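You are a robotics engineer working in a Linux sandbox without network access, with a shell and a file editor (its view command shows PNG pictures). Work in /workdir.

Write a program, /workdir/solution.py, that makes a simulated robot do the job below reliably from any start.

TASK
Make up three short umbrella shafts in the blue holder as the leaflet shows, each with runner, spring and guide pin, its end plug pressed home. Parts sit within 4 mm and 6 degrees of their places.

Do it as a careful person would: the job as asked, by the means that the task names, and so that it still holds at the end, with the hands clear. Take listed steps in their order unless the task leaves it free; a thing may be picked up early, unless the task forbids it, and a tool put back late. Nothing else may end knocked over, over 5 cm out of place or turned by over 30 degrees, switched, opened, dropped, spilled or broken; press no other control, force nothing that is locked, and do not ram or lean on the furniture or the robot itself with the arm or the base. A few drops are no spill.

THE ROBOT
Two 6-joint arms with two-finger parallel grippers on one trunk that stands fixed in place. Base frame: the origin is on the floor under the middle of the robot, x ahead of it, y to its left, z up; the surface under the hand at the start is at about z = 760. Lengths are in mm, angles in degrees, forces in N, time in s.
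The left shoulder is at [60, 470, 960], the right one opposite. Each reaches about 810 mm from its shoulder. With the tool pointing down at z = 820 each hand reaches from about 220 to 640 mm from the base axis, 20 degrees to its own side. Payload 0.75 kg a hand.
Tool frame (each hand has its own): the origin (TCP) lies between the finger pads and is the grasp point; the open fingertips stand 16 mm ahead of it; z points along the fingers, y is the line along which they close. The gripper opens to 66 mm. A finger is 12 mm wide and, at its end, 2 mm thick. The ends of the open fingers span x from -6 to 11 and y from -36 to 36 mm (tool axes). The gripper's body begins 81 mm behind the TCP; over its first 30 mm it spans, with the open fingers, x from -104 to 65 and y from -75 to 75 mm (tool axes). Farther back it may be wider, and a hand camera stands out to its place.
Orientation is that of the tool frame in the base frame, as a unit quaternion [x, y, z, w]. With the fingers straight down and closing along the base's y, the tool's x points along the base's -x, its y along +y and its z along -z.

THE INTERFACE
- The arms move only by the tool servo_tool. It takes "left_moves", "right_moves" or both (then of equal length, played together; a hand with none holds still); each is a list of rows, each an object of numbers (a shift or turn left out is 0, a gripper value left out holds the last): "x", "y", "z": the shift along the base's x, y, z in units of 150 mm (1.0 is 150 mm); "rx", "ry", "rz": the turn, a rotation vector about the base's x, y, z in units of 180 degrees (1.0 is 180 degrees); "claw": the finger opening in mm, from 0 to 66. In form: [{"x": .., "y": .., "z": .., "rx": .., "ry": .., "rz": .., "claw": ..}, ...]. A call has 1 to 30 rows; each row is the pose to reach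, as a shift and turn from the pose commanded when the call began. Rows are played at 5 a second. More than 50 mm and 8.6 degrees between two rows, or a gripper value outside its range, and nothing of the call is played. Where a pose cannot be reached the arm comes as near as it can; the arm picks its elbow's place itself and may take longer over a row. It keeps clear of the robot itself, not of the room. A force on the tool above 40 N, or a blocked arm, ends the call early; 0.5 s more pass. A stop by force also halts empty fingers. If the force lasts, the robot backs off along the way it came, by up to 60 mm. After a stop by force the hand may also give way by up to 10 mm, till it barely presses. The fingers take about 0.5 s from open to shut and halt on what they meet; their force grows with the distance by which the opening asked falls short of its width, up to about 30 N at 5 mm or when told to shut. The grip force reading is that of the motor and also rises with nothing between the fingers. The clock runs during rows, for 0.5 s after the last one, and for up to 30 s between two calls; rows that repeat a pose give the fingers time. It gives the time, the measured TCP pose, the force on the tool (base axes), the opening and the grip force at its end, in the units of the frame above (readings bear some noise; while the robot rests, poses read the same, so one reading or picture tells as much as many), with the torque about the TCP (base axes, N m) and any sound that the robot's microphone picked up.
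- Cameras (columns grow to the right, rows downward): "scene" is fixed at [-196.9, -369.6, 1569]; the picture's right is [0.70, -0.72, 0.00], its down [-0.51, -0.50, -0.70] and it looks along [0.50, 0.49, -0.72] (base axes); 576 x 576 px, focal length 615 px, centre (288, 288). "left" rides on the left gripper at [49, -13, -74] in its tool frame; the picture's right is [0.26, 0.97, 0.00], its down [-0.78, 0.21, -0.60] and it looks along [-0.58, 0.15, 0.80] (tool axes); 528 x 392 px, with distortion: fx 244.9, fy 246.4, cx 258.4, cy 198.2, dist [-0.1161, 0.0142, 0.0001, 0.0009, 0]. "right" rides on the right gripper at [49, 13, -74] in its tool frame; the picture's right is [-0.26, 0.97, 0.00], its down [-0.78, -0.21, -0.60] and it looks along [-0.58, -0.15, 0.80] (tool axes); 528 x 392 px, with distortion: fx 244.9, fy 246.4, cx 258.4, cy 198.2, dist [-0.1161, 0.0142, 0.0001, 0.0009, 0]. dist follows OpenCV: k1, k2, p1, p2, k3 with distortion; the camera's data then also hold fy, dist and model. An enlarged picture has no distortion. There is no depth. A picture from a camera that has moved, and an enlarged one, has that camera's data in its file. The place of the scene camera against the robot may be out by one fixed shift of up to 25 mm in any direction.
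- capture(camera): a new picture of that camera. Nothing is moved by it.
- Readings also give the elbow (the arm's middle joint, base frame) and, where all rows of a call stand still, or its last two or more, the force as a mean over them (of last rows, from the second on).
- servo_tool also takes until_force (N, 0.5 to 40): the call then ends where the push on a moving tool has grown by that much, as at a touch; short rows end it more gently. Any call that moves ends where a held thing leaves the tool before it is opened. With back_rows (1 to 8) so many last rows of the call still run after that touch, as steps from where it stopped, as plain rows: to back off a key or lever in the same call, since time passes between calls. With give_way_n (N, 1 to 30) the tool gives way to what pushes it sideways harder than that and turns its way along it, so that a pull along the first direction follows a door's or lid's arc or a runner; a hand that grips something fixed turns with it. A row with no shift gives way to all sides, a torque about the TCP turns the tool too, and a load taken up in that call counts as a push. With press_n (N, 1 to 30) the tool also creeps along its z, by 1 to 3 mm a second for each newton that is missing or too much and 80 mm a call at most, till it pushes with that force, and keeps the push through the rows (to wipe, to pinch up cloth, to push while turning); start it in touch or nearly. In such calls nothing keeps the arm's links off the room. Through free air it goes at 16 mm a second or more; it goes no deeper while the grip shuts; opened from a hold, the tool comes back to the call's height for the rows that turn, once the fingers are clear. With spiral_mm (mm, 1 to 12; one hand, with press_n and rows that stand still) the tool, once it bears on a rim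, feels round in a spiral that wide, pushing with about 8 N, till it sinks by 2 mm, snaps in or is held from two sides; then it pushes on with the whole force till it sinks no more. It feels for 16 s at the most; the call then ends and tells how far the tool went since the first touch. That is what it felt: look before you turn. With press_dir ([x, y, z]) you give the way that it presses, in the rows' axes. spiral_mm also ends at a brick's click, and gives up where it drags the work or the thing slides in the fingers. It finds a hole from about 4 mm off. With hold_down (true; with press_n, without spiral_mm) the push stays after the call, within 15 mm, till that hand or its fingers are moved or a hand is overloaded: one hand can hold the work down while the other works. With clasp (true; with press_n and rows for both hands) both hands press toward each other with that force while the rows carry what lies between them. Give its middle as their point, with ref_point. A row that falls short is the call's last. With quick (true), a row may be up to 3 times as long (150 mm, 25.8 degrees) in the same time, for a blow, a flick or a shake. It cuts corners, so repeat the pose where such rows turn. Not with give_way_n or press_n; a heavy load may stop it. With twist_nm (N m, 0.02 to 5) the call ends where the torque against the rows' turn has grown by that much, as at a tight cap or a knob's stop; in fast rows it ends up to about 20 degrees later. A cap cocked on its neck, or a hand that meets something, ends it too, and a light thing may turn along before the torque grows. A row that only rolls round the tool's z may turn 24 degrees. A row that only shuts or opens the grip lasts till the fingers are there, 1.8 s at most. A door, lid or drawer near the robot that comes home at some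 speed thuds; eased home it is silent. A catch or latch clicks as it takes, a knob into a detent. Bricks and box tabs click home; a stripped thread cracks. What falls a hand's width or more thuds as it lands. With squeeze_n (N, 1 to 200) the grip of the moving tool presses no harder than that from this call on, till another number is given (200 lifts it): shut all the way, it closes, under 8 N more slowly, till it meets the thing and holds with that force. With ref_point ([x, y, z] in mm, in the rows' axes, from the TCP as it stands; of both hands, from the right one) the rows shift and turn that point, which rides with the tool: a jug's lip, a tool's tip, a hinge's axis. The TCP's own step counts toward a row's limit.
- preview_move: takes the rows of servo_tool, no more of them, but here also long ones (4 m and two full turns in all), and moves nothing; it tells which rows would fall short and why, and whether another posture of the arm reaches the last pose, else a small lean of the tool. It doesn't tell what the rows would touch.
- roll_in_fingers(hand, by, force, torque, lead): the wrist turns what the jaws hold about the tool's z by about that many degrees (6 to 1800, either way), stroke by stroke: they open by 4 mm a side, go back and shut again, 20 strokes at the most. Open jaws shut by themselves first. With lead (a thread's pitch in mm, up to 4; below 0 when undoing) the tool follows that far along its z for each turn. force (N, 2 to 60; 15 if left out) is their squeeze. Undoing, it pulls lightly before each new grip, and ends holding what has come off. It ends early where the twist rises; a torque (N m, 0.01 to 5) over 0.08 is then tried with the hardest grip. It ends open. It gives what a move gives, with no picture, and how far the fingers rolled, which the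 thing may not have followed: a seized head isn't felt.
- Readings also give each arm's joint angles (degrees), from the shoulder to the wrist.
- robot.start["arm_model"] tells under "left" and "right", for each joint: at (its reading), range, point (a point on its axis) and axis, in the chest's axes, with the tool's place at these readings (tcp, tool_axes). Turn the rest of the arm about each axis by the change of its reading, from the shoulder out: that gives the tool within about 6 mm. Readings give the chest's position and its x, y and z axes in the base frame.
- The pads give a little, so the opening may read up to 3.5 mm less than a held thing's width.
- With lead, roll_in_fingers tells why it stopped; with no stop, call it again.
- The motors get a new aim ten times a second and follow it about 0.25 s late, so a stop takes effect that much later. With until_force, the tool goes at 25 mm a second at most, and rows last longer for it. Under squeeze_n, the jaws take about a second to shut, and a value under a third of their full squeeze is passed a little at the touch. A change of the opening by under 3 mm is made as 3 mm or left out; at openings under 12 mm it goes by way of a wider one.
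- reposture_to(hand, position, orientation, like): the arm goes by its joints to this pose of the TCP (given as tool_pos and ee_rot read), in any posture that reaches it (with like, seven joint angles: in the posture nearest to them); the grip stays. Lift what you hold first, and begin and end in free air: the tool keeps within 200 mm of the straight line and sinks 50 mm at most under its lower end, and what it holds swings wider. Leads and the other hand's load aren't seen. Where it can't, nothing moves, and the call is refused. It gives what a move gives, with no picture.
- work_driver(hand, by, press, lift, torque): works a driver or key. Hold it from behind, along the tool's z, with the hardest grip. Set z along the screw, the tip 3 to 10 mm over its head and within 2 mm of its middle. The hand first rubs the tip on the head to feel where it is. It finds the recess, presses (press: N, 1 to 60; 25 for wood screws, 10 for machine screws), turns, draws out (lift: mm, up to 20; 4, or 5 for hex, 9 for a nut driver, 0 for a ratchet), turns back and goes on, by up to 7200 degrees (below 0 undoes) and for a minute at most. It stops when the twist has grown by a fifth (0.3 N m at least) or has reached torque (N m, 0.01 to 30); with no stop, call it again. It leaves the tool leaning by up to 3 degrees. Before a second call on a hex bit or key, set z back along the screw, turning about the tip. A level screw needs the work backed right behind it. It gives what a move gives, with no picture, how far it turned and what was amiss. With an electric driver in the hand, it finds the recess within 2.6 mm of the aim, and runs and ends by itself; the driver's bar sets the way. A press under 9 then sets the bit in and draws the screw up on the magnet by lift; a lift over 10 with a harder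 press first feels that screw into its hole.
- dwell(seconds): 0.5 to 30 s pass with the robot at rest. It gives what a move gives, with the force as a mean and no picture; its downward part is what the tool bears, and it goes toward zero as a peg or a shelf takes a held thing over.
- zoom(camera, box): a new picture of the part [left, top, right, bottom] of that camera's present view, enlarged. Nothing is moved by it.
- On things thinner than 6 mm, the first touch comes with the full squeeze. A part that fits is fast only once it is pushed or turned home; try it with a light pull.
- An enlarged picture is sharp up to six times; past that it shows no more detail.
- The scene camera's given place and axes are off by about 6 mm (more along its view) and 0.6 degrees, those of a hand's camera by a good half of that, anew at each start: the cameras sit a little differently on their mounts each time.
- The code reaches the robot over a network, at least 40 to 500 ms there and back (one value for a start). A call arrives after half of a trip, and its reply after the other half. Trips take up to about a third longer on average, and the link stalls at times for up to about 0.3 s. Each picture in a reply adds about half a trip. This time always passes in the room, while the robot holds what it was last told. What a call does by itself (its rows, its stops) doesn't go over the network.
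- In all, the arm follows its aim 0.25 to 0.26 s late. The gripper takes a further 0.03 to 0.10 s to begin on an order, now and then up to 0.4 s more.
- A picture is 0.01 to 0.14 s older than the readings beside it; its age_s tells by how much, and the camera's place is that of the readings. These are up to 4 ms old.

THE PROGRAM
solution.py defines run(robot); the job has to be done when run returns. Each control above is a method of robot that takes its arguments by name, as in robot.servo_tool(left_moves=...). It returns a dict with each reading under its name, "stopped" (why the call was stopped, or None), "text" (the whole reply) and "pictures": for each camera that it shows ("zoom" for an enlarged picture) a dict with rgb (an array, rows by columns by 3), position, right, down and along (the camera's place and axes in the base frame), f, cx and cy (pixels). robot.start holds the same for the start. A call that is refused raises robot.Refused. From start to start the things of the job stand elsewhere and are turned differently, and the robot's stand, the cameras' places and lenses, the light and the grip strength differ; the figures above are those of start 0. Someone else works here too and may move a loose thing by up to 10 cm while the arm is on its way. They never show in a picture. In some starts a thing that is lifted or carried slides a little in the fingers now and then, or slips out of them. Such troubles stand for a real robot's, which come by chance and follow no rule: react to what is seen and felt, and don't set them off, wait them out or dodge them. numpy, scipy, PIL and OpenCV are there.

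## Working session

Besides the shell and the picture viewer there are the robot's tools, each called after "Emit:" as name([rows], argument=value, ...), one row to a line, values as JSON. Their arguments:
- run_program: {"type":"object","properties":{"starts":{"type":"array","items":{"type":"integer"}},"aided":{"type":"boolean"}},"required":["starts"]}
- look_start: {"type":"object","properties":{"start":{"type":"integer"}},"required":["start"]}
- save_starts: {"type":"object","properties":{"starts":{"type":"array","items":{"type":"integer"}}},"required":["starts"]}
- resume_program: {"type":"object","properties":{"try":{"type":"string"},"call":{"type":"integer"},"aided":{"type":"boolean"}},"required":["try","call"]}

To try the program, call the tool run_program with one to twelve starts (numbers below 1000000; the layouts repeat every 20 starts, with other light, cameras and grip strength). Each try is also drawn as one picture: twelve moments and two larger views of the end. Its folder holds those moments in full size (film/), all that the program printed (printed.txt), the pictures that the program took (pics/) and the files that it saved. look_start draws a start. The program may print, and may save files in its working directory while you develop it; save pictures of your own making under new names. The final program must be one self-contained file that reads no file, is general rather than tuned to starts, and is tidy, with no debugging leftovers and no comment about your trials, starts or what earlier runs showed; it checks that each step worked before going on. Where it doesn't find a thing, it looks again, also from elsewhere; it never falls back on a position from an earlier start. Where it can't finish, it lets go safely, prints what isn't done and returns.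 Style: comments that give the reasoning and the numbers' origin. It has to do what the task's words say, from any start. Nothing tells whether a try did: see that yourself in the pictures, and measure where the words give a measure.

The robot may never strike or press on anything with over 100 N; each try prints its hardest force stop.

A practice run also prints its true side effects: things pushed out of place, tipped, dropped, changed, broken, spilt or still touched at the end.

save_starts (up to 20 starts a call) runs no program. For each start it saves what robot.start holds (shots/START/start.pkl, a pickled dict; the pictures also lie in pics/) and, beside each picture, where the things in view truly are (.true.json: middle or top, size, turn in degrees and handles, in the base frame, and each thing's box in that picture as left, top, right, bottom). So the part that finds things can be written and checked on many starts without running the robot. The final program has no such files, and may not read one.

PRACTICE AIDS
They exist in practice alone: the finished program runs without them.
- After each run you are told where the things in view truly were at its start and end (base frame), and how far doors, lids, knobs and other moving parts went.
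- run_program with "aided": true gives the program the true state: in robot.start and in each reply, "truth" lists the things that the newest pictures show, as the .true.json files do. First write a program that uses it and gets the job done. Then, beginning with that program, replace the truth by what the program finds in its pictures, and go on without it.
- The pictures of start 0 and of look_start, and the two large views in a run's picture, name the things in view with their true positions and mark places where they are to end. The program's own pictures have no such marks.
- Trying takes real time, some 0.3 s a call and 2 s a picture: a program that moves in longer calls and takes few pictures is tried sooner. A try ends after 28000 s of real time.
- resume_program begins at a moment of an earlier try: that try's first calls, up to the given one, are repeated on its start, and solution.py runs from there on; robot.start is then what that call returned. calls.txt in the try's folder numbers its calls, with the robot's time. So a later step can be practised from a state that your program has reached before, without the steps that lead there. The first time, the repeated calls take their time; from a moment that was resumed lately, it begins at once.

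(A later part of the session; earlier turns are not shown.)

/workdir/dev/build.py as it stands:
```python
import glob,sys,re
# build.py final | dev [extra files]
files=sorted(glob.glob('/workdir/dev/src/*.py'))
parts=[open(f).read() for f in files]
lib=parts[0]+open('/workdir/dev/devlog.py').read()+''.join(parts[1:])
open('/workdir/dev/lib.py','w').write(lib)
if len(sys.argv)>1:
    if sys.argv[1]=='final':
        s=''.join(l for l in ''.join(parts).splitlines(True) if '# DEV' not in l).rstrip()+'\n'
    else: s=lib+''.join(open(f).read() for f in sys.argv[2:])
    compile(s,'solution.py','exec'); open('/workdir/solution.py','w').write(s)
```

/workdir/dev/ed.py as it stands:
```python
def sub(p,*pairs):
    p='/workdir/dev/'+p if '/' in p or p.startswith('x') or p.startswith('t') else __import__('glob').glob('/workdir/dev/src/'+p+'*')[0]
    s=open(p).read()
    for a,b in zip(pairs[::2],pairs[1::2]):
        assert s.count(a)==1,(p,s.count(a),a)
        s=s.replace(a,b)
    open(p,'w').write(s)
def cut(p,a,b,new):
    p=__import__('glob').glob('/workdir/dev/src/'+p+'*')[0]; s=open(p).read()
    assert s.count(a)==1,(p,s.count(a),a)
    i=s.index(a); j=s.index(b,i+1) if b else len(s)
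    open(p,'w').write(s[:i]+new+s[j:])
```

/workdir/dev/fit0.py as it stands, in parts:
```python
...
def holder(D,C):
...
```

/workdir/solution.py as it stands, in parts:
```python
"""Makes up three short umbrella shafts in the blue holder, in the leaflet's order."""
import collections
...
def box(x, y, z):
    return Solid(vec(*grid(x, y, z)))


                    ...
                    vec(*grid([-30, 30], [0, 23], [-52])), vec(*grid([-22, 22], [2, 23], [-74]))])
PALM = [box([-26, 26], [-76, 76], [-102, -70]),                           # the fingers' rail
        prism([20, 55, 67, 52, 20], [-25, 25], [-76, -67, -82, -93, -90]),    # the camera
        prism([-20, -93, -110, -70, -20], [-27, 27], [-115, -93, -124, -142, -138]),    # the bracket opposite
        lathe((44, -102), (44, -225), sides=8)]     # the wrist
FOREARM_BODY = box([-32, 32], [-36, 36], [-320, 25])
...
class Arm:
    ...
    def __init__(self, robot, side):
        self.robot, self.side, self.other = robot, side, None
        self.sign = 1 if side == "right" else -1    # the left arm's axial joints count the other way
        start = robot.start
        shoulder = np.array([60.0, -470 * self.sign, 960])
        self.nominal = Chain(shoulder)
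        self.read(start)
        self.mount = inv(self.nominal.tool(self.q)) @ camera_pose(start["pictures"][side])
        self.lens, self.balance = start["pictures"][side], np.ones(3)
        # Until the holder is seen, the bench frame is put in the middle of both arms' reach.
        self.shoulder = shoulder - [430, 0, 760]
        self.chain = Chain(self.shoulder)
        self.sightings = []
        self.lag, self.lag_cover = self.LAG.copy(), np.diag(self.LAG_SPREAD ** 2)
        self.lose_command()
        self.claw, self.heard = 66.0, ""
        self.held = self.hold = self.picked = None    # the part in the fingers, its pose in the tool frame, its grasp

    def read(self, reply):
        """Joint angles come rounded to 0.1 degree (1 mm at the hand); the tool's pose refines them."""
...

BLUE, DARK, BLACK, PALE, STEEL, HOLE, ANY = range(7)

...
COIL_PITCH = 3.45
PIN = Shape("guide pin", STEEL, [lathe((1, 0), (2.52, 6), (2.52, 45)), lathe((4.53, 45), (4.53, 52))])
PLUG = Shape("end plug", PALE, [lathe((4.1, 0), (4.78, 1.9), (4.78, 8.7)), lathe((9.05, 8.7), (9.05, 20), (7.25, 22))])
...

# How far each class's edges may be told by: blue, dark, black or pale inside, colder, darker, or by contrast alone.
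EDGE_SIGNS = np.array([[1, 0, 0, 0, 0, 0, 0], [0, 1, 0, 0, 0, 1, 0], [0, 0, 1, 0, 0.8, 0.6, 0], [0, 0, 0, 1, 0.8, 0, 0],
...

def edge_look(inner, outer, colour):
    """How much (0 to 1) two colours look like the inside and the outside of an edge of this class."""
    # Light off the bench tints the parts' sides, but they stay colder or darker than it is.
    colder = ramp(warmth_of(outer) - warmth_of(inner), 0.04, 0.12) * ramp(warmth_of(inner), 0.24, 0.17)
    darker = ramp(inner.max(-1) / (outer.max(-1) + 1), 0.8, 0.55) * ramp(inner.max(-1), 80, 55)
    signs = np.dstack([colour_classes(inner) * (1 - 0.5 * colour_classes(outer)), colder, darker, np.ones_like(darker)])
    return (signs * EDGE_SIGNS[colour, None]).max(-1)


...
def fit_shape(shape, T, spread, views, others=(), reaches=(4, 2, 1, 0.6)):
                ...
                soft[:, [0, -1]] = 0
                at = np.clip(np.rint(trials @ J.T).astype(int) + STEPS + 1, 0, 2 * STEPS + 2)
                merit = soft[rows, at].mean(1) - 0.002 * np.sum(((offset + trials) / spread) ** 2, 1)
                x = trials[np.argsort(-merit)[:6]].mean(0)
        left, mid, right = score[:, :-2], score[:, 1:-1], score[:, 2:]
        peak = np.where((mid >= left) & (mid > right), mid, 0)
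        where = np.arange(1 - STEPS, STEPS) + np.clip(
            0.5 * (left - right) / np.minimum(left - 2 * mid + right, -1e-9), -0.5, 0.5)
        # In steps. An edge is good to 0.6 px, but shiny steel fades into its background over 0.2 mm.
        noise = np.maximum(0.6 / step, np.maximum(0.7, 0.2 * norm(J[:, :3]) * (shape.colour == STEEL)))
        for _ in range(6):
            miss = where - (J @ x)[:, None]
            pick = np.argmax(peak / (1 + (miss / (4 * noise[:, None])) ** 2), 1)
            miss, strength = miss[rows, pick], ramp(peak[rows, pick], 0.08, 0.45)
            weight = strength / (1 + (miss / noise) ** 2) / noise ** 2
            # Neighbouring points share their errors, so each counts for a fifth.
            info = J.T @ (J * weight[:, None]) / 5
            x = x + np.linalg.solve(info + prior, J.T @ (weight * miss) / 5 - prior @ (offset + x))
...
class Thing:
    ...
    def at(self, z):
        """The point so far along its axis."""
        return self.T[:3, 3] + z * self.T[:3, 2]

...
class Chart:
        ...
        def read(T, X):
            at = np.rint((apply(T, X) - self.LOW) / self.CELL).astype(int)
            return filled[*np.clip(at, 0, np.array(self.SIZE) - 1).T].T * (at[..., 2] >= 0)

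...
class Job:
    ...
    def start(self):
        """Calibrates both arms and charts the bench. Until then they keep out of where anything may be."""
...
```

```bash
cd /workdir/dev; python3 - <<'E'
from ed import *
sub('00','''"""Makes up three short umbrella shafts in the blue holder, in the leaflet's order."""''',
'''"""Makes up three short umbrella shafts in the blue holder.

The leaflet's order: all shafts into the sockets, collar end down; runners over them, flange up;
springs into them; guide pins into the springs, head up; end plugs pressed home.

Each arm first calibrates its joints and its camera on the holder, and the bench is charted from
the hands' pictures. Each part is then measured at close range, picked up, lined up with its mouth
under both hands' cameras, led in, let go and looked at. A step that fails is begun again.

Lengths are in mm and angles in radians unless said otherwise. Places are in the bench frame: its
origin is on the bench under the holder's middle, x points away from the robot, y along the sockets.
"""''')
cut('35','# How far each class','def edge_look','''# How far each class's edges may be told by a blue, dark, black or pale inside,
# by one that is colder or darker than the outside, or by their contrast alone.
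EDGE_SIGNS = np.array([[1, 0, 0, 0, 0.0, 0.0, 0.0],     # BLUE
                       [0, 1, 0, 0, 0.0, 1.0, 0.0],     # DARK
                       [0, 0, 1, 0, 0.8, 0.6, 0.0],     # BLACK
                       [0, 0, 0, 1, 0.8, 0.0, 0.0],     # PALE
                       [0, 0, 0, 1, 0.8, 0.0, 0.2],     # GLOSSY: it mirrors the wood, so it may be just as brown
                       [0, 0, 0, 0, 0.0, 1.0, 0.0],     # HOLE
                       [0, 0, 0, 0, 0.0, 0.0, 0.8]])    # ANY


''')
sub('35','shape.colour == STEEL','shape.colour == GLOSSY','but shiny steel fades','but a glossy part fades')
sub('30','PALE, STEEL, HOLE','PALE, GLOSSY, HOLE')
sub('33','"guide pin", STEEL','"guide pin", GLOSSY')
sub('20','''        self.lens, self.balance = start["pictures"][side], np.ones(3)
''','''        self.lens = start["pictures"][side]
        self.balance = np.ones(3)    # gains for the camera's red, green and blue
''')
sub('15','''PALM = [box([-26, 26], [-76, 76], [-102, -70]),                           # the fingers' rail''','''PALM = [box([-26, 26], [-76, 76], [-102, -70]),    # the fingers' rail''','sides=8)]     # the wrist','sides=8)]    # the wrist')
E
python3 build.py final; cd /workdir; wc solution.py; awk 'length>120{print FILENAME": "FNR}' solution.py; grep -nE 'LOG|SAY|SAVE|_NC|DEV|open\(|pickle|truth|print\(' solution.py; grep -niE '#.*\b(trial|start [0-9]|run [0-9]|earlier run|tried on)' solution.py
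python3 - <<'E'
import ast,re,collections
s=open('/workdir/solution.py').read(); t=ast.parse(s)
loads=collections.Counter(n.id for n in ast.walk(t) if isinstance(n,ast.Name) and isinstance(n.ctx,ast.Load))
attrs=collections.Counter(n.attr for n in ast.walk(t) if isinstance(n,ast.Attribute) and isinstance(n.ctx,ast.Load))
for n in ast.walk(t):
    if isinstance(n,(ast.FunctionDef,ast.ClassDef)) and not loads[n.name] and not attrs[n.name]: print('unused def',n.name)
    if isinstance(n,ast.Attribute) and isinstance(n.ctx,ast.Store) and not attrs[n.attr]: print('unused attr',n.attr)
    if isinstance(n,ast.alias) and not loads[n.asname or n.name]: print('unused import',n.name)
    if isinstance(n,ast.FunctionDef):
        L={m.id for m in ast.walk(n) if isinstance(m,ast.Name) and isinstance(m.ctx,ast.Load)}
        for m in ast.walk(n):
            if isinstance(m,ast.Name) and isinstance(m.ctx,ast.Store) and m.id not in L and m.id!='_': print('unused local',n.name,m.id)
        for a in n.args.args:
            if a.arg not in L and a.arg!='self': print('unused arg',n.name,a.arg)
for n in t.body:
    if isinstance(n,ast.Assign):
        for m in ast.walk(n):
            if isinstance(m,ast.Name) and isinstance(m.ctx,ast.Store) and not loads[m.id]: print('unused global',m.id)
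import builtins
stored={n.id for n in ast.walk(t) if isinstance(n,ast.Name) and isinstance(n.ctx,ast.Store)}|{n.name for n in ast.walk(t) if isinstance(n,(ast.FunctionDef,ast.ClassDef,ast.ExceptHandler))}|{n.arg for n in ast.walk(t) if isinstance(n,ast.arg)}|{n.asname or n.name for n in ast.walk(t) if isinstance(n,ast.alias)}
print('undefined',[k for k in loads if k not in stored and not hasattr(builtins,k)])
exec(compile(s,'s','exec'),{})
E
```

```text
  2109  14182 107446 solution.py
2059:            print(f"The {shape.name} lost over shaft {k + 1} is nowhere on the bench, so it is taken to be inside.")
2084:                print(f"Trying again: {trouble}.")
2106:        print(f"Stopped: {trouble}.")
2109:    print(f"Not done: {', '.join(undone)}." if undone else "All three shafts are made up.")
unused def run
undefined []
```

Emit:
run_program(starts=[110,111,112,113,114,115,116,117,118,119,120,121])

```text
start 110: the program ran to its end; ended at 2072 s after 822 calls; force stops 0; side effects: none; picture: runs/032_start110/film.png
truly, at the start (base frame, mm): short shaft middle [299.0, 264.0, 780.0], turned 4.0 degrees; wide runner middle [534.0, 145.0, 776.0], turned -138.0 degrees; short spring middle [307.0, -141.0, 780.0], turned 4.0 degrees; white guide pin middle [446.0, -89.0, 790.0], turned -91.0 degrees; short shaft middle [336.0, 267.0, 780.0], turned 4.0 degrees; wide runner middle [370.0, 114.0, 776.0], turned -121.0 degrees; short spring middle [343.0, -139.0, 780.0], turned 4.0 degrees; white guide pin middle [445.0, -134.0, 790.0], turned -91.0 degrees; short shaft middle [372.0, 269.0, 780.0], turned 4.0 degrees; wide runner middle [378.0, 28.0, 776.0], turned 74.0 degrees; short spring middle [380.0, -136.0, 780.0], turned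 4.0 degrees; white guide pin middle [445.0, -179.0, 790.0], turned -91.0 degrees; grey end plug middle [452.0, 32.0, 777.0], turned -153.0 degrees; grey end plug middle [305.0, 78.0, 778.0], turned -90.0 degrees; grey end plug middle [344.0, -43.0, 769.0], turned 161.0 degrees; wooden spring rest middle [343.0, -139.0, 771.0], turned -86.0 degrees
truly, at the end (base frame, mm): short shaft middle [462.0, 10.0, 843.0], turned 23.0 degrees; wide runner middle [462.0, 80.0, 832.0], turned -123.0 degrees; short spring middle [461.0, 10.0, 836.0], turned -50.0 degrees; white guide pin middle [462.0, 80.0, 881.0], turned -17.0 degrees; short shaft middle [462.0, 150.0, 843.0], turned 33.0 degrees; wide runner middle [462.0, 10.0, 832.0], turned -179.0 degrees; short spring middle [463.0, 79.0, 836.0], turned -16.0 degrees; white guide pin middle [462.0, 149.0, 881.0], turned -56.0 degrees; short shaft middle [462.0, 80.0, 843.0], turned 30.0 degrees; wide runner middle [462.0, 150.0, 832.0], turned 69.0 degrees; short spring middle [461.0, 149.0, 836.0], turned -12.0 degrees; white guide pin middle [462.0, 10.0, 881.0], turned 124.0 degrees; grey end plug middle [462.0, 80.0, 920.0], turned -120.0 degrees; grey end plug middle [462.0, 150.0, 920.0], turned -113.0 degrees; grey end plug middle [462.0, 10.0, 920.0], turned -160.0 degrees; leaflet middle [543.0, 435.0, 893.0], turned -90.0 degrees
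Trying again: the end plug is no longer where it was.
Trying again: the end plug is not where it was last seen.
All three shafts are made up.

start 111: the program ran to its end; ended at 2074 s after 763 calls; force stops 0; side effects: none; picture: runs/032_start111/film.png
truly, at the start (base frame, mm): short shaft middle [332.0, 341.0, 780.0], turned 5.0 degrees; wide runner middle [501.0, 171.0, 776.0], turned -24.0 degrees; short spring middle [311.0, -108.0, 780.0], turned 1.0 degrees; white guide pin middle [449.0, -93.0, 790.0], turned -84.0 degrees; short shaft middle [369.0, 345.0, 780.0], turned 5.0 degrees; wide runner middle [341.0, 57.0, 776.0], turned -121.0 degrees; short spring middle [348.0, -107.0, 780.0], turned 1.0 degrees; white guide pin middle [454.0, -138.0, 790.0], turned -84.0 degrees; short shaft middle [405.0, 348.0, 780.0], turned 5.0 degrees; wide runner middle [458.0, -37.0, 776.0], turned 90.0 degrees; short spring middle [385.0, -106.0, 780.0], turned 1.0 degrees; white guide pin middle [458.0, -183.0, 790.0], turned -84.0 degrees; grey end plug middle [339.0, 156.0, 769.0], turned -103.0 degrees; grey end plug middle [400.0, 180.0, 778.0], turned -88.0 degrees; grey end plug middle [337.0, 7.0, 769.0], turned 107.0 degrees; wooden spring rest middle [348.0, -107.0, 771.0], turned -89.0 degrees
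truly, at the end (base frame, mm): short shaft middle [462.0, 80.0, 843.0], turned 33.0 degrees; wide runner middle [462.0, 10.0, 832.0], turned 14.0 degrees; short spring middle [462.0, 79.0, 836.0], turned -16.0 degrees; white guide pin middle [462.0, 10.0, 881.0], turned -72.0 degrees; short shaft middle [462.0, 10.0, 843.0], turned 29.0 degrees; wide runner middle [462.0, 80.0, 832.0], turned -141.0 degrees; short spring middle [462.0, 10.0, 836.0], turned 110.0 degrees; white guide pin middle [462.0, 150.0, 881.0], turned -23.0 degrees; short shaft middle [462.0, 150.0, 843.0], turned 25.0 degrees; wide runner middle [462.0, 150.0, 832.0], turned 98.0 degrees; short spring middle [462.0, 150.0, 836.0], turned -4.0 degrees; white guide pin middle [462.0, 80.0, 881.0], turned 135.0 degrees; grey end plug middle [462.0, 80.0, 920.0], turned -155.0 degrees; grey end plug middle [462.0, 150.0, 920.0], turned -132.0 degrees; grey end plug middle [462.0, 10.0, 920.0], turned 165.0 degrees; leaflet middle [543.0, 435.0, 893.0], turned -90.0 degrees
All three shafts are made up.

start 112: the program ran to its end; ended at 2328 s after 963 calls; force stops 0; side effects: none; picture: runs/032_start112/film.png
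truly, at the start (base frame, mm): short shaft middle [266.0, 170.0, 780.0], turned -2.0 degrees; wide runner middle [341.0, 45.0, 776.0], turned 73.0 degrees; short spring middle [286.0, -259.0, 780.0], turned 0.0 degrees; white guide pin middle [407.0, -259.0, 790.0], turned -89.0 degrees; short shaft middle [303.0, 169.0, 780.0], turned -2.0 degrees; wide runner middle [235.0, 30.0, 776.0], turned 30.0 degrees; short spring middle [323.0, -259.0, 780.0], turned 0.0 degrees; white guide pin middle [408.0, -304.0, 790.0], turned -89.0 degrees; short shaft middle [340.0, 168.0, 780.0], turned -2.0 degrees; wide runner middle [351.0, -113.0, 776.0], turned -78.0 degrees; short spring middle [360.0, -259.0, 780.0], turned 0.0 degrees; white guide pin middle [409.0, -349.0, 790.0], turned -89.0 degrees; grey end plug middle [414.0, 59.0, 769.0], turned 93.0 degrees; grey end plug middle [318.0, -62.0, 769.0], turned -137.0 degrees; grey end plug middle [300.0, -168.0, 769.0], turned -94.0 degrees; wooden guide block middle [409.0, -304.0, 772.0], turned -89.0 degrees
truly, at the end (base frame, mm): short shaft middle [412.0, -140.0, 843.0], turned -2.0 degrees; wide runner middle [413.0, -70.0, 832.0], turned 55.0 degrees; short spring middle [411.0, -140.0, 836.0], turned 44.0 degrees; white guide pin middle [412.0, 0.0, 881.0], turned 87.0 degrees; short shaft middle [412.0, -70.0, 843.0], turned 15.0 degrees; wide runner middle [412.0, 1.0, 832.0], turned -103.0 degrees; short spring middle [412.0, -70.0, 836.0], turned 142.0 degrees; white guide pin middle [412.0, -140.0, 881.0], turned 44.0 degrees; short shaft middle [412.0, 0.0, 843.0], turned 24.0 degrees; wide runner middle [413.0, -140.0, 832.0], turned 89.0 degrees; short spring middle [413.0, -1.0, 836.0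], turned 24.0 degrees; grey end plug middle [412.0, 0.0, 920.0], turned -22.0 degrees; grey end plug middle [412.0, -140.0, 920.0], turned 120.0 degrees; grey end plug middle [412.0, -70.0, 920.0], turned 160.0 degrees; leaflet middle [481.0, 289.0, 893.0], turned -92.0 degrees; wooden guide block middle [407.0, -304.0, 772.0], turned -89.0 degrees
Trying again: the runner is not where it was last seen.
All three shafts are made up.

start 113: the program ran to its end; ended at 1800 s after 730 calls; force stops 0; side effects: none; picture: runs/032_start113/film.png
truly, at the start (base frame, mm): short shaft middle [312.0, 348.0, 780.0], turned 10.0 degrees; wide runner middle [391.0, 237.0, 776.0], turned -16.0 degrees; short spring middle [323.0, -76.0, 780.0], turned -8.0 degrees; white guide pin middle [453.0, -17.0, 790.0], turned -82.0 degrees; short shaft middle [348.0, 354.0, 780.0], turned 10.0 degrees; wide runner middle [396.0, 125.0, 776.0], turned -103.0 degrees; short spring middle [360.0, -81.0, 780.0], turned -8.0 degrees; white guide pin middle [459.0, -61.0, 790.0], turned -82.0 degrees; short shaft middle [384.0, 361.0, 780.0], turned 10.0 degrees; wide runner middle [330.0, 29.0, 776.0], turned -91.0 degrees; short spring middle [396.0, -86.0, 780.0], turned -8.0 degrees; white guide pin middle [466.0, -106.0, 790.0], turned -82.0 degrees; grey end plug middle [340.0, 234.0, 769.0], turned -142.0 degrees; grey end plug middle [328.0, 133.0, 778.0], turned -80.0 degrees; grey end plug middle [390.0, 17.0, 769.0], turned -52.0 degrees; leaflet middle [535.0, 479.0, 893.0], turned -88.0 degrees
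truly, at the end (base frame, mm): short shaft middle [462.0, 200.0, 843.0], turned 24.0 degrees; wide runner middle [462.0, 59.0, 832.0], turned -75.0 degrees; white guide pin middle [462.0, 60.0, 881.0], turned -102.0 degrees; short shaft middle [462.0, 60.0, 843.0], turned 35.0 degrees; wide runner middle [462.0, 200.0, 832.0], turned -138.0 degrees; short spring middle [462.0, 130.0, 836.0], turned -11.0 degrees; white guide pin middle [462.0, 130.0, 881.0], turned -53.0 degrees; short shaft middle [462.0, 130.0, 843.0], turned 33.0 degrees; wide runner middle [462.0, 131.0, 832.0], turned -102.0 degrees; short spring middle [462.0, 200.0, 836.0], turned -24.0 degrees; white guide pin middle [463.0, 200.0, 881.0], turned -29.0 degrees; grey end plug middle [462.0, 130.0, 920.0], turned -180.0 degrees; grey end plug middle [462.0, 200.0, 920.0], turned -74.0 degrees; grey end plug middle [462.0, 60.0, 920.0], turned -157.0 degrees; leaflet middle [535.0, 479.0, 893.0], turned -88.0 degrees; wooden shaft rest middle [348.0, 354.0, 771.0], turned -80.0 degrees
All three shafts are made up.

start 114: the program ran to its end; ended at 1609 s after 691 calls; force stops 0; side effects: none; picture: runs/032_start114/film.png
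truly, at the start (base frame, mm): short shaft middle [323.0, 292.0, 780.0], turned 7.0 degrees; wide runner middle [392.0, 168.0, 776.0], turned 73.0 degrees; short spring middle [306.0, -167.0, 780.0], turned 0.0 degrees; white guide pin middle [485.0, -69.0, 790.0], turned -100.0 degrees; short shaft middle [360.0, 297.0, 780.0], turned 7.0 degrees; wide runner middle [387.0, 100.0, 776.0], turned -77.0 degrees; short spring middle [343.0, -167.0, 780.0], turned 0.0 degrees; white guide pin middle [477.0, -113.0, 790.0], turned -100.0 degrees; short shaft middle [397.0, 301.0, 780.0], turned 7.0 degrees; wide runner middle [369.0, 38.0, 776.0], turned 137.0 degrees; short spring middle [380.0, -167.0, 780.0], turned 0.0 degrees; white guide pin middle [469.0, -157.0, 790.0], turned -100.0 degrees; grey end plug middle [315.0, 167.0, 769.0], turned -171.0 degrees; grey end plug middle [312.0, 70.0, 778.0], turned -93.0 degrees; grey end plug middle [320.0, -42.0, 769.0], turned -144.0 degrees; wooden spring rest middle [343.0, -167.0, 771.0], turned -90.0 degrees
truly, at the end (base frame, mm): short shaft middle [462.0, 10.0, 843.0], turned 26.0 degrees; wide runner middle [462.0, 9.0, 832.0], turned 58.0 degrees; short spring middle [462.0, 150.0, 836.0], turned -10.0 degrees; short shaft middle [462.0, 80.0, 843.0], turned 32.0 degrees; wide runner middle [463.0, 80.0, 832.0], turned -95.0 degrees; short spring middle [463.0, 80.0, 836.0], turned -5.0 degrees; white guide pin middle [463.0, 9.0, 881.0], turned -49.0 degrees; short shaft middle [462.0, 150.0, 843.0], turned 34.0 degrees; wide runner middle [462.0, 150.0, 832.0], turned 131.0 degrees; short spring middle [463.0, 9.0, 836.0], turned -21.0 degrees; white guide pin middle [463.0, 80.0, 881.0], turned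 -80.0 degrees; grey end plug middle [462.0, 10.0, 920.0], turned -168.0 degrees; grey end plug middle [462.0, 150.0, 920.0], turned -108.0 degrees; grey end plug middle [462.0, 80.0, 920.0], turned -128.0 degrees; leaflet middle [543.0, 430.0, 893.0], turned -89.0 degrees; wooden shaft rest middle [360.0, 297.0, 771.0], turned -83.0 degrees
All three shafts are made up.

start 115: the program ran to its end; ended at 1663 s after 711 calls; force stops 0; side effects: none; picture: runs/032_start115/film.png
truly, at the start (base frame, mm): short shaft middle [312.0, 198.0, 780.0], turned -6.0 degrees; wide runner middle [393.0, 47.0, 776.0], turned -52.0 degrees; short spring middle [307.0, -291.0, 780.0], turned -6.0 degrees; white guide pin middle [466.0, -246.0, 790.0], turned -88.0 degrees; short shaft middle [349.0, 194.0, 780.0], turned -6.0 degrees; wide runner middle [386.0, -95.0, 776.0], turned -95.0 degrees; short spring middle [344.0, -296.0, 780.0], turned -6.0 degrees; white guide pin middle [468.0, -291.0, 790.0], turned -88.0 degrees; short shaft middle [386.0, 190.0, 780.0], turned -6.0 degrees; wide runner middle [390.0, -156.0, 776.0], turned -1.0 degrees; short spring middle [381.0, -300.0, 780.0], turned -6.0 degrees; white guide pin middle [469.0, -336.0, 790.0], turned -88.0 degrees; grey end plug middle [306.0, 33.0, 769.0], turned 144.0 degrees; grey end plug middle [322.0, -70.0, 778.0], turned -90.0 degrees; grey end plug middle [315.0, -186.0, 769.0], turned -178.0 degrees; wooden plug block middle [322.0, -70.0, 768.0], turned -90.0 degrees
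truly, at the end (base frame, mm): short shaft middle [462.0, -70.0, 843.0], turned 8.0 degrees; wide runner middle [463.0, 1.0, 832.0], turned -58.0 degrees; short spring middle [463.0, -71.0, 836.0], turned -58.0 degrees; white guide pin middle [463.0, 0.0, 881.0], turned 114.0 degrees; short shaft middle [462.0, -140.0, 843.0], turned -13.0 degrees; wide runner middle [462.0, -70.0, 832.0], turned -78.0 degrees; short spring middle [463.0, -140.0, 836.0], turned 132.0 degrees; white guide pin middle [462.0, -71.0, 881.0], turned 84.0 degrees; short shaft middle [462.0, 0.0, 843.0], turned 27.0 degrees; wide runner middle [462.0, -140.0, 832.0], turned 153.0 degrees; short spring middle [464.0, 1.0, 836.0], turned 27.0 degrees; grey end plug middle [462.0, -70.0, 920.0], turned 149.0 degrees; grey end plug middle [463.0, 0.0, 920.0], turned -60.0 degrees; grey end plug middle [462.0, -140.0, 920.0], turned 110.0 degrees; leaflet middle [543.0, 288.0, 893.0], turned -89.0 degrees; wooden spring rest middle [344.0, -296.0, 771.0], turned -96.0 degrees
All three shafts are made up.

start 116: the program ran to its end; ended at 1834 s after 809 calls; force stops 0; side effects: none; picture: runs/032_start116/film.png
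truly, at the start (base frame, mm): short shaft middle [256.0, 293.0, 780.0], turned -4.0 degrees; wide runner middle [307.0, 138.0, 776.0], turned -170.0 degrees; short spring middle [276.0, -140.0, 780.0], turned -13.0 degrees; white guide pin middle [432.0, -91.0, 790.0], turned -95.0 degrees; short shaft middle [293.0, 291.0, 780.0], turned -4.0 degrees; wide runner middle [313.0, 3.0, 776.0], turned -57.0 degrees; short spring middle [312.0, -148.0, 780.0], turned -13.0 degrees; white guide pin middle [428.0, -136.0, 790.0], turned -95.0 degrees; short shaft middle [330.0, 288.0, 780.0], turned -4.0 degrees; wide runner middle [370.0, -41.0, 776.0], turned -171.0 degrees; short spring middle [348.0, -156.0, 780.0], turned -13.0 degrees; white guide pin middle [424.0, -181.0, 790.0], turned -95.0 degrees; grey end plug middle [253.0, 110.0, 778.0], turned -93.0 degrees; grey end plug middle [251.0, 65.0, 778.0], turned -93.0 degrees; grey end plug middle [249.0, 20.0, 778.0], turned -93.0 degrees; wooden plug block middle [251.0, 65.0, 768.0], turned -93.0 degrees
truly, at the end (base frame, mm): short shaft middle [412.0, 150.0, 843.0], turned 27.0 degrees; wide runner middle [412.0, 80.0, 832.0], turned 149.0 degrees; short spring middle [411.0, 80.0, 836.0], turned -92.0 degrees; white guide pin middle [412.0, 150.0, 881.0], turned -67.0 degrees; short shaft middle [412.0, 80.0, 843.0], turned 28.0 degrees; wide runner middle [412.0, 10.0, 832.0], turned -29.0 degrees; short spring middle [413.0, 9.0, 836.0], turned -25.0 degrees; white guide pin middle [411.0, 80.0, 881.0], turned -44.0 degrees; short shaft middle [412.0, 10.0, 843.0], turned 22.0 degrees; wide runner middle [412.0, 150.0, 832.0], turned -159.0 degrees; short spring middle [411.0, 149.0, 836.0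], turned 117.0 degrees; white guide pin middle [413.0, 10.0, 881.0], turned 122.0 degrees; grey end plug middle [412.0, 10.0, 920.0], turned 43.0 degrees; grey end plug middle [412.0, 80.0, 920.0], turned -104.0 degrees; grey end plug middle [412.0, 150.0, 920.0], turned 43.0 degrees; leaflet middle [488.0, 423.0, 893.0], turned -89.0 degrees
All three shafts are made up.

start 117: the program ran to its end; ended at 2019 s after 837 calls; force stops 0; side effects: none; picture: runs/032_start117/film.png
truly, at the start (base frame, mm): short shaft middle [269.0, 231.0, 780.0], turned 12.0 degrees; wide runner middle [337.0, 90.0, 776.0], turned -90.0 degrees; short spring middle [281.0, -184.0, 780.0], turned 0.0 degrees; white guide pin middle [418.0, -134.0, 790.0], turned -83.0 degrees; short shaft middle [305.0, 239.0, 780.0], turned 12.0 degrees; wide runner middle [337.0, -5.0, 776.0], turned -93.0 degrees; short spring middle [318.0, -184.0, 780.0], turned 0.0 degrees; white guide pin middle [423.0, -179.0, 790.0], turned -83.0 degrees; short shaft middle [341.0, 246.0, 780.0], turned 12.0 degrees; wide runner middle [369.0, -79.0, 776.0], turned -30.0 degrees; short spring middle [355.0, -184.0, 780.0], turned 0.0 degrees; white guide pin middle [429.0, -224.0, 790.0], turned -83.0 degrees; grey end plug middle [317.0, 110.0, 769.0], turned -168.0 degrees; grey end plug middle [279.0, 67.0, 778.0], turned -100.0 degrees; grey end plug middle [341.0, 44.0, 769.0], turned -87.0 degrees; wooden plug block middle [279.0, 67.0, 768.0], turned -100.0 degrees
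truly, at the end (base frame, mm): short shaft middle [412.0, 30.0, 843.0], turned 24.0 degrees; wide runner middle [412.0, 100.0, 832.0], turned -111.0 degrees; short spring middle [413.0, -39.0, 836.0], turned -20.0 degrees; white guide pin middle [412.0, 100.0, 881.0], turned 116.0 degrees; short shaft middle [412.0, -40.0, 843.0], turned -22.0 degrees; wide runner middle [413.0, -40.0, 832.0], turned 66.0 degrees; short spring middle [412.0, 101.0, 836.0], turned 34.0 degrees; white guide pin middle [413.0, -40.0, 881.0], turned 68.0 degrees; short shaft middle [412.0, 100.0, 843.0], turned 34.0 degrees; wide runner middle [412.0, 30.0, 832.0], turned -157.0 degrees; short spring middle [412.0, 29.0, 836.0], turned 25.0 degrees; white guide pin middle [412.0, 30.0, 881.0], turned 77.0 degrees; grey end plug middle [413.0, 100.0, 920.0], turned 103.0 degrees; grey end plug middle [412.0, -40.0, 920.0], turned 96.0 degrees; grey end plug middle [412.0, 30.0, 920.0], turned 177.0 degrees; leaflet middle [493.0, 370.0, 893.0], turned -90.0 degrees
Trying again: no good hold of the end plug was found.
Trying again: the shaft slipped out of the fingers.
All three shafts are made up.

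start 118: the program ran to its end; ended at 1823 s after 714 calls; force stops 0; side effects: none; picture: runs/032_start118/film.png
truly, at the start (base frame, mm): short shaft middle [312.0, 327.0, 780.0], turned 0.0 degrees; wide runner middle [388.0, 197.0, 776.0], turned -87.0 degrees; short spring middle [328.0, -162.0, 780.0], turned -4.0 degrees; white guide pin middle [477.0, -81.0, 790.0], turned -86.0 degrees; short shaft middle [349.0, 327.0, 780.0], turned 0.0 degrees; wide runner middle [384.0, 149.0, 776.0], turned -110.0 degrees; short spring middle [365.0, -165.0, 780.0], turned -4.0 degrees; white guide pin middle [480.0, -126.0, 790.0], turned -86.0 degrees; short shaft middle [386.0, 327.0, 780.0], turned 0.0 degrees; wide runner middle [380.0, 27.0, 776.0], turned -109.0 degrees; short spring middle [402.0, -167.0, 780.0], turned -4.0 degrees; white guide pin middle [483.0, -171.0, 790.0], turned -86.0 degrees; grey end plug middle [337.0, 205.0, 769.0], turned 140.0 degrees; grey end plug middle [329.0, 38.0, 778.0], turned -88.0 degrees; grey end plug middle [391.0, -57.0, 769.0], turned -173.0 degrees; wooden plug block middle [329.0, 38.0, 768.0], turned -88.0 degrees
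truly, at the end (base frame, mm): short shaft middle [462.0, 10.0, 843.0], turned 28.0 degrees; wide runner middle [462.0, 80.0, 832.0], turned -110.0 degrees; short spring middle [462.0, 9.0, 836.0], turned -17.0 degrees; white guide pin middle [461.0, 149.0, 881.0], turned -53.0 degrees; short shaft middle [462.0, 150.0, 843.0], turned 30.0 degrees; wide runner middle [463.0, 10.0, 832.0], turned -126.0 degrees; short spring middle [462.0, 80.0, 836.0], turned -98.0 degrees; white guide pin middle [463.0, 10.0, 881.0], turned -102.0 degrees; short shaft middle [462.0, 80.0, 843.0], turned 33.0 degrees; wide runner middle [462.0, 150.0, 832.0], turned -113.0 degrees; short spring middle [461.0, 149.0, 836.0], turned 44.0 degrees; white guide pin middle [462.0, 80.0, 881.0], turned 31.0 degrees; grey end plug middle [462.0, 150.0, 920.0], turned 120.0 degrees; grey end plug middle [462.0, 80.0, 920.0], turned -97.0 degrees; grey end plug middle [463.0, 10.0, 920.0], turned -169.0 degrees; leaflet middle [530.0, 436.0, 893.0], turned -89.0 degrees
Trying again: the end plug is no longer where it was.
Trying again: the end plug is not where it was last seen.
All three shafts are made up.

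start 119: the program ran to its end; ended at 1933 s after 792 calls; force stops 0; side effects: none; picture: runs/032_start119/film.png
truly, at the start (base frame, mm): short shaft middle [247.0, 199.0, 780.0], turned -2.0 degrees; wide runner middle [316.0, 88.0, 776.0], turned -92.0 degrees; short spring middle [277.0, -186.0, 780.0], turned 5.0 degrees; white guide pin middle [424.0, -130.0, 790.0], turned -85.0 degrees; short shaft middle [284.0, 197.0, 780.0], turned -2.0 degrees; wide runner middle [337.0, 30.0, 776.0], turned -90.0 degrees; short spring middle [314.0, -183.0, 780.0], turned 5.0 degrees; white guide pin middle [427.0, -175.0, 790.0], turned -85.0 degrees; short shaft middle [321.0, 196.0, 780.0], turned -2.0 degrees; wide runner middle [340.0, -45.0, 776.0], turned -98.0 degrees; short spring middle [351.0, -180.0, 780.0], turned 5.0 degrees; white guide pin middle [431.0, -219.0, 790.0], turned -85.0 degrees; grey end plug middle [364.0, 116.0, 769.0], turned 169.0 degrees; grey end plug middle [274.0, -26.0, 778.0], turned -102.0 degrees; grey end plug middle [357.0, -78.0, 769.0], turned -167.0 degrees; wooden spring rest middle [314.0, -183.0, 771.0], turned -85.0 degrees
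truly, at the end (base frame, mm): short shaft middle [412.0, 100.0, 843.0], turned 33.0 degrees; wide runner middle [412.0, 100.0, 832.0], turned -109.0 degrees; short spring middle [413.0, 100.0, 836.0], turned 88.0 degrees; short shaft middle [412.0, -40.0, 843.0], turned 20.0 degrees; wide runner middle [412.0, 29.0, 832.0], turned -91.0 degrees; short spring middle [412.0, 31.0, 836.0], turned 67.0 degrees; white guide pin middle [412.0, -40.0, 881.0], turned 88.0 degrees; short shaft middle [412.0, 30.0, 843.0], turned 25.0 degrees; wide runner middle [413.0, -41.0, 832.0], turned -114.0 degrees; short spring middle [412.0, -39.0, 836.0], turned -45.0 degrees; white guide pin middle [412.0, 30.0, 881.0], turned 113.0 degrees; grey end plug middle [412.0, -40.0, 920.0], turned -103.0 degrees; grey end plug middle [412.0, 30.0, 920.0], turned 132.0 degrees; grey end plug middle [412.0, 100.0, 920.0], turned 17.0 degrees; leaflet middle [493.0, 373.0, 893.0], turned -91.0 degrees; umbrella shaft middle [561.0, -300.0, 778.0], turned -78.0 degrees
All three shafts are made up.

start 120: the program ran to its end; ended at 1831 s after 774 calls; force stops 0; side effects: none; picture: runs/032_start120/film.png
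truly, at the start (base frame, mm): short shaft middle [266.0, 257.0, 780.0], turned -4.0 degrees; wide runner middle [348.0, 98.0, 776.0], turned 176.0 degrees; short spring middle [283.0, -237.0, 780.0], turned 5.0 degrees; white guide pin middle [411.0, -139.0, 790.0], turned -84.0 degrees; short shaft middle [303.0, 254.0, 780.0], turned -4.0 degrees; wide runner middle [349.0, 17.0, 776.0], turned 81.0 degrees; short spring middle [320.0, -233.0, 780.0], turned 5.0 degrees; white guide pin middle [416.0, -183.0, 790.0], turned -84.0 degrees; short shaft middle [340.0, 252.0, 780.0], turned -4.0 degrees; wide runner middle [334.0, -77.0, 776.0], turned -177.0 degrees; short spring middle [357.0, -230.0, 780.0], turned 5.0 degrees; white guide pin middle [420.0, -228.0, 790.0], turned -84.0 degrees; grey end plug middle [264.0, 119.0, 769.0], turned 133.0 degrees; grey end plug middle [308.0, 3.0, 769.0], turned -171.0 degrees; grey end plug middle [282.0, -138.0, 769.0], turned -179.0 degrees; wooden spring rest middle [320.0, -233.0, 771.0], turned -85.0 degrees
truly, at the end (base frame, mm): short shaft middle [412.0, -40.0, 843.0], turned 22.0 degrees; wide runner middle [412.0, 99.0, 832.0], turned 147.0 degrees; short spring middle [412.0, -40.0, 836.0], turned -12.0 degrees; white guide pin middle [412.0, 100.0, 881.0], turned -19.0 degrees; short shaft middle [412.0, 30.0, 843.0], turned 24.0 degrees; wide runner middle [412.0, -40.0, 832.0], turned 54.0 degrees; short spring middle [413.0, 100.0, 836.0], turned 25.0 degrees; white guide pin middle [412.0, 30.0, 881.0], turned 83.0 degrees; short shaft middle [412.0, 100.0, 843.0], turned 25.0 degrees; wide runner middle [411.0, 31.0, 832.0], turned -124.0 degrees; short spring middle [412.0, 29.0, 836.0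], turned 3.0 degrees; white guide pin middle [412.0, -39.0, 881.0], turned 87.0 degrees; grey end plug middle [412.0, -40.0, 920.0], turned -112.0 degrees; grey end plug middle [412.0, 100.0, 920.0], turned 171.0 degrees; grey end plug middle [412.0, 30.0, 920.0], turned 172.0 degrees; leaflet middle [493.0, 364.0, 893.0], turned -96.0 degrees
Trying again: the runner is not where it was last seen.
All three shafts are made up.

start 121: the program ran to its end; ended at 1955 s after 776 calls; force stops 0; side effects: none; picture: runs/032_start121/film.png
truly, at the start (base frame, mm): short shaft middle [269.0, 266.0, 780.0], turned 0.0 degrees; wide runner middle [323.0, 149.0, 776.0], turned 30.0 degrees; short spring middle [279.0, -217.0, 780.0], turned -14.0 degrees; white guide pin middle [429.0, -126.0, 790.0], turned -90.0 degrees; short shaft middle [306.0, 266.0, 780.0], turned 0.0 degrees; wide runner middle [470.0, 56.0, 776.0], turned -54.0 degrees; short spring middle [315.0, -225.0, 780.0], turned -14.0 degrees; white guide pin middle [429.0, -171.0, 790.0], turned -90.0 degrees; short shaft middle [343.0, 265.0, 780.0], turned 0.0 degrees; wide runner middle [327.0, 9.0, 776.0], turned -76.0 degrees; short spring middle [351.0, -234.0, 780.0], turned -14.0 degrees; white guide pin middle [429.0, -216.0, 790.0], turned -90.0 degrees; grey end plug middle [351.0, 74.0, 769.0], turned -6.0 degrees; grey end plug middle [341.0, 34.0, 769.0], turned -16.0 degrees; grey end plug middle [366.0, -40.0, 771.0], turned 151.0 degrees; wooden plug block middle [272.0, 30.0, 768.0], turned -90.0 degrees
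truly, at the end (base frame, mm): short shaft middle [412.0, -40.0, 843.0], turned 18.0 degrees; wide runner middle [412.0, 30.0, 832.0], turned 11.0 degrees; short spring middle [412.0, 29.0, 836.0], turned -23.0 degrees; white guide pin middle [413.0, 100.0, 881.0], turned 160.0 degrees; short shaft middle [412.0, 100.0, 843.0], turned 25.0 degrees; wide runner middle [412.0, 99.0, 832.0], turned -65.0 degrees; short spring middle [412.0, -40.0, 836.0], turned 94.0 degrees; white guide pin middle [412.0, 30.0, 881.0], turned 98.0 degrees; short shaft middle [412.0, 30.0, 843.0], turned 27.0 degrees; wide runner middle [411.0, -41.0, 832.0], turned 55.0 degrees; short spring middle [413.0, 100.0, 836.0], turned 63.0 degrees; white guide pin middle [412.0, -40.0, 881.0], turned 58.0 degrees; grey end plug middle [412.0, -40.0, 920.0], turned -174.0 degrees; grey end plug middle [412.0, 30.0, 920.0], turned -38.0 degrees; grey end plug middle [412.0, 100.0, 920.0], turned -53.0 degrees; leaflet middle [493.0, 385.0, 893.0], turned -90.0 degrees
All three shafts are made up.
```

```bash
cd /workdir; wc solution.py; md5sum solution.py; grep -c DEV solution.py; cp solution.py dev/final_032.py; ls runs/032_start117 runs/032_start117/film; ls runs/032_start117/pics | tail -4; cat runs/032_start117/printed.txt
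```

```text
  2109  14182 107446 solution.py
85ebe6c78de639220edcd64bf1fc5928  solution.py
0
runs/032_start117:
calls.txt
film
film.png
pics
printed.txt
solution.py

runs/032_start117/film:
00_0s.png
01_58s.png
02_133s.png
03_197s.png
04_320s.png
05_472s.png
06_727s.png
07_1002s.png
08_1238s.png
09_1448s.png
10_1783s.png
11_2019s.png
894_zoom.json
894_zoom.png
895_zoom.json
895_zoom.png
Trying again: no good hold of the end plug was found.
Trying again: the shaft slipped out of the fingers.
All three shafts are made up.
```

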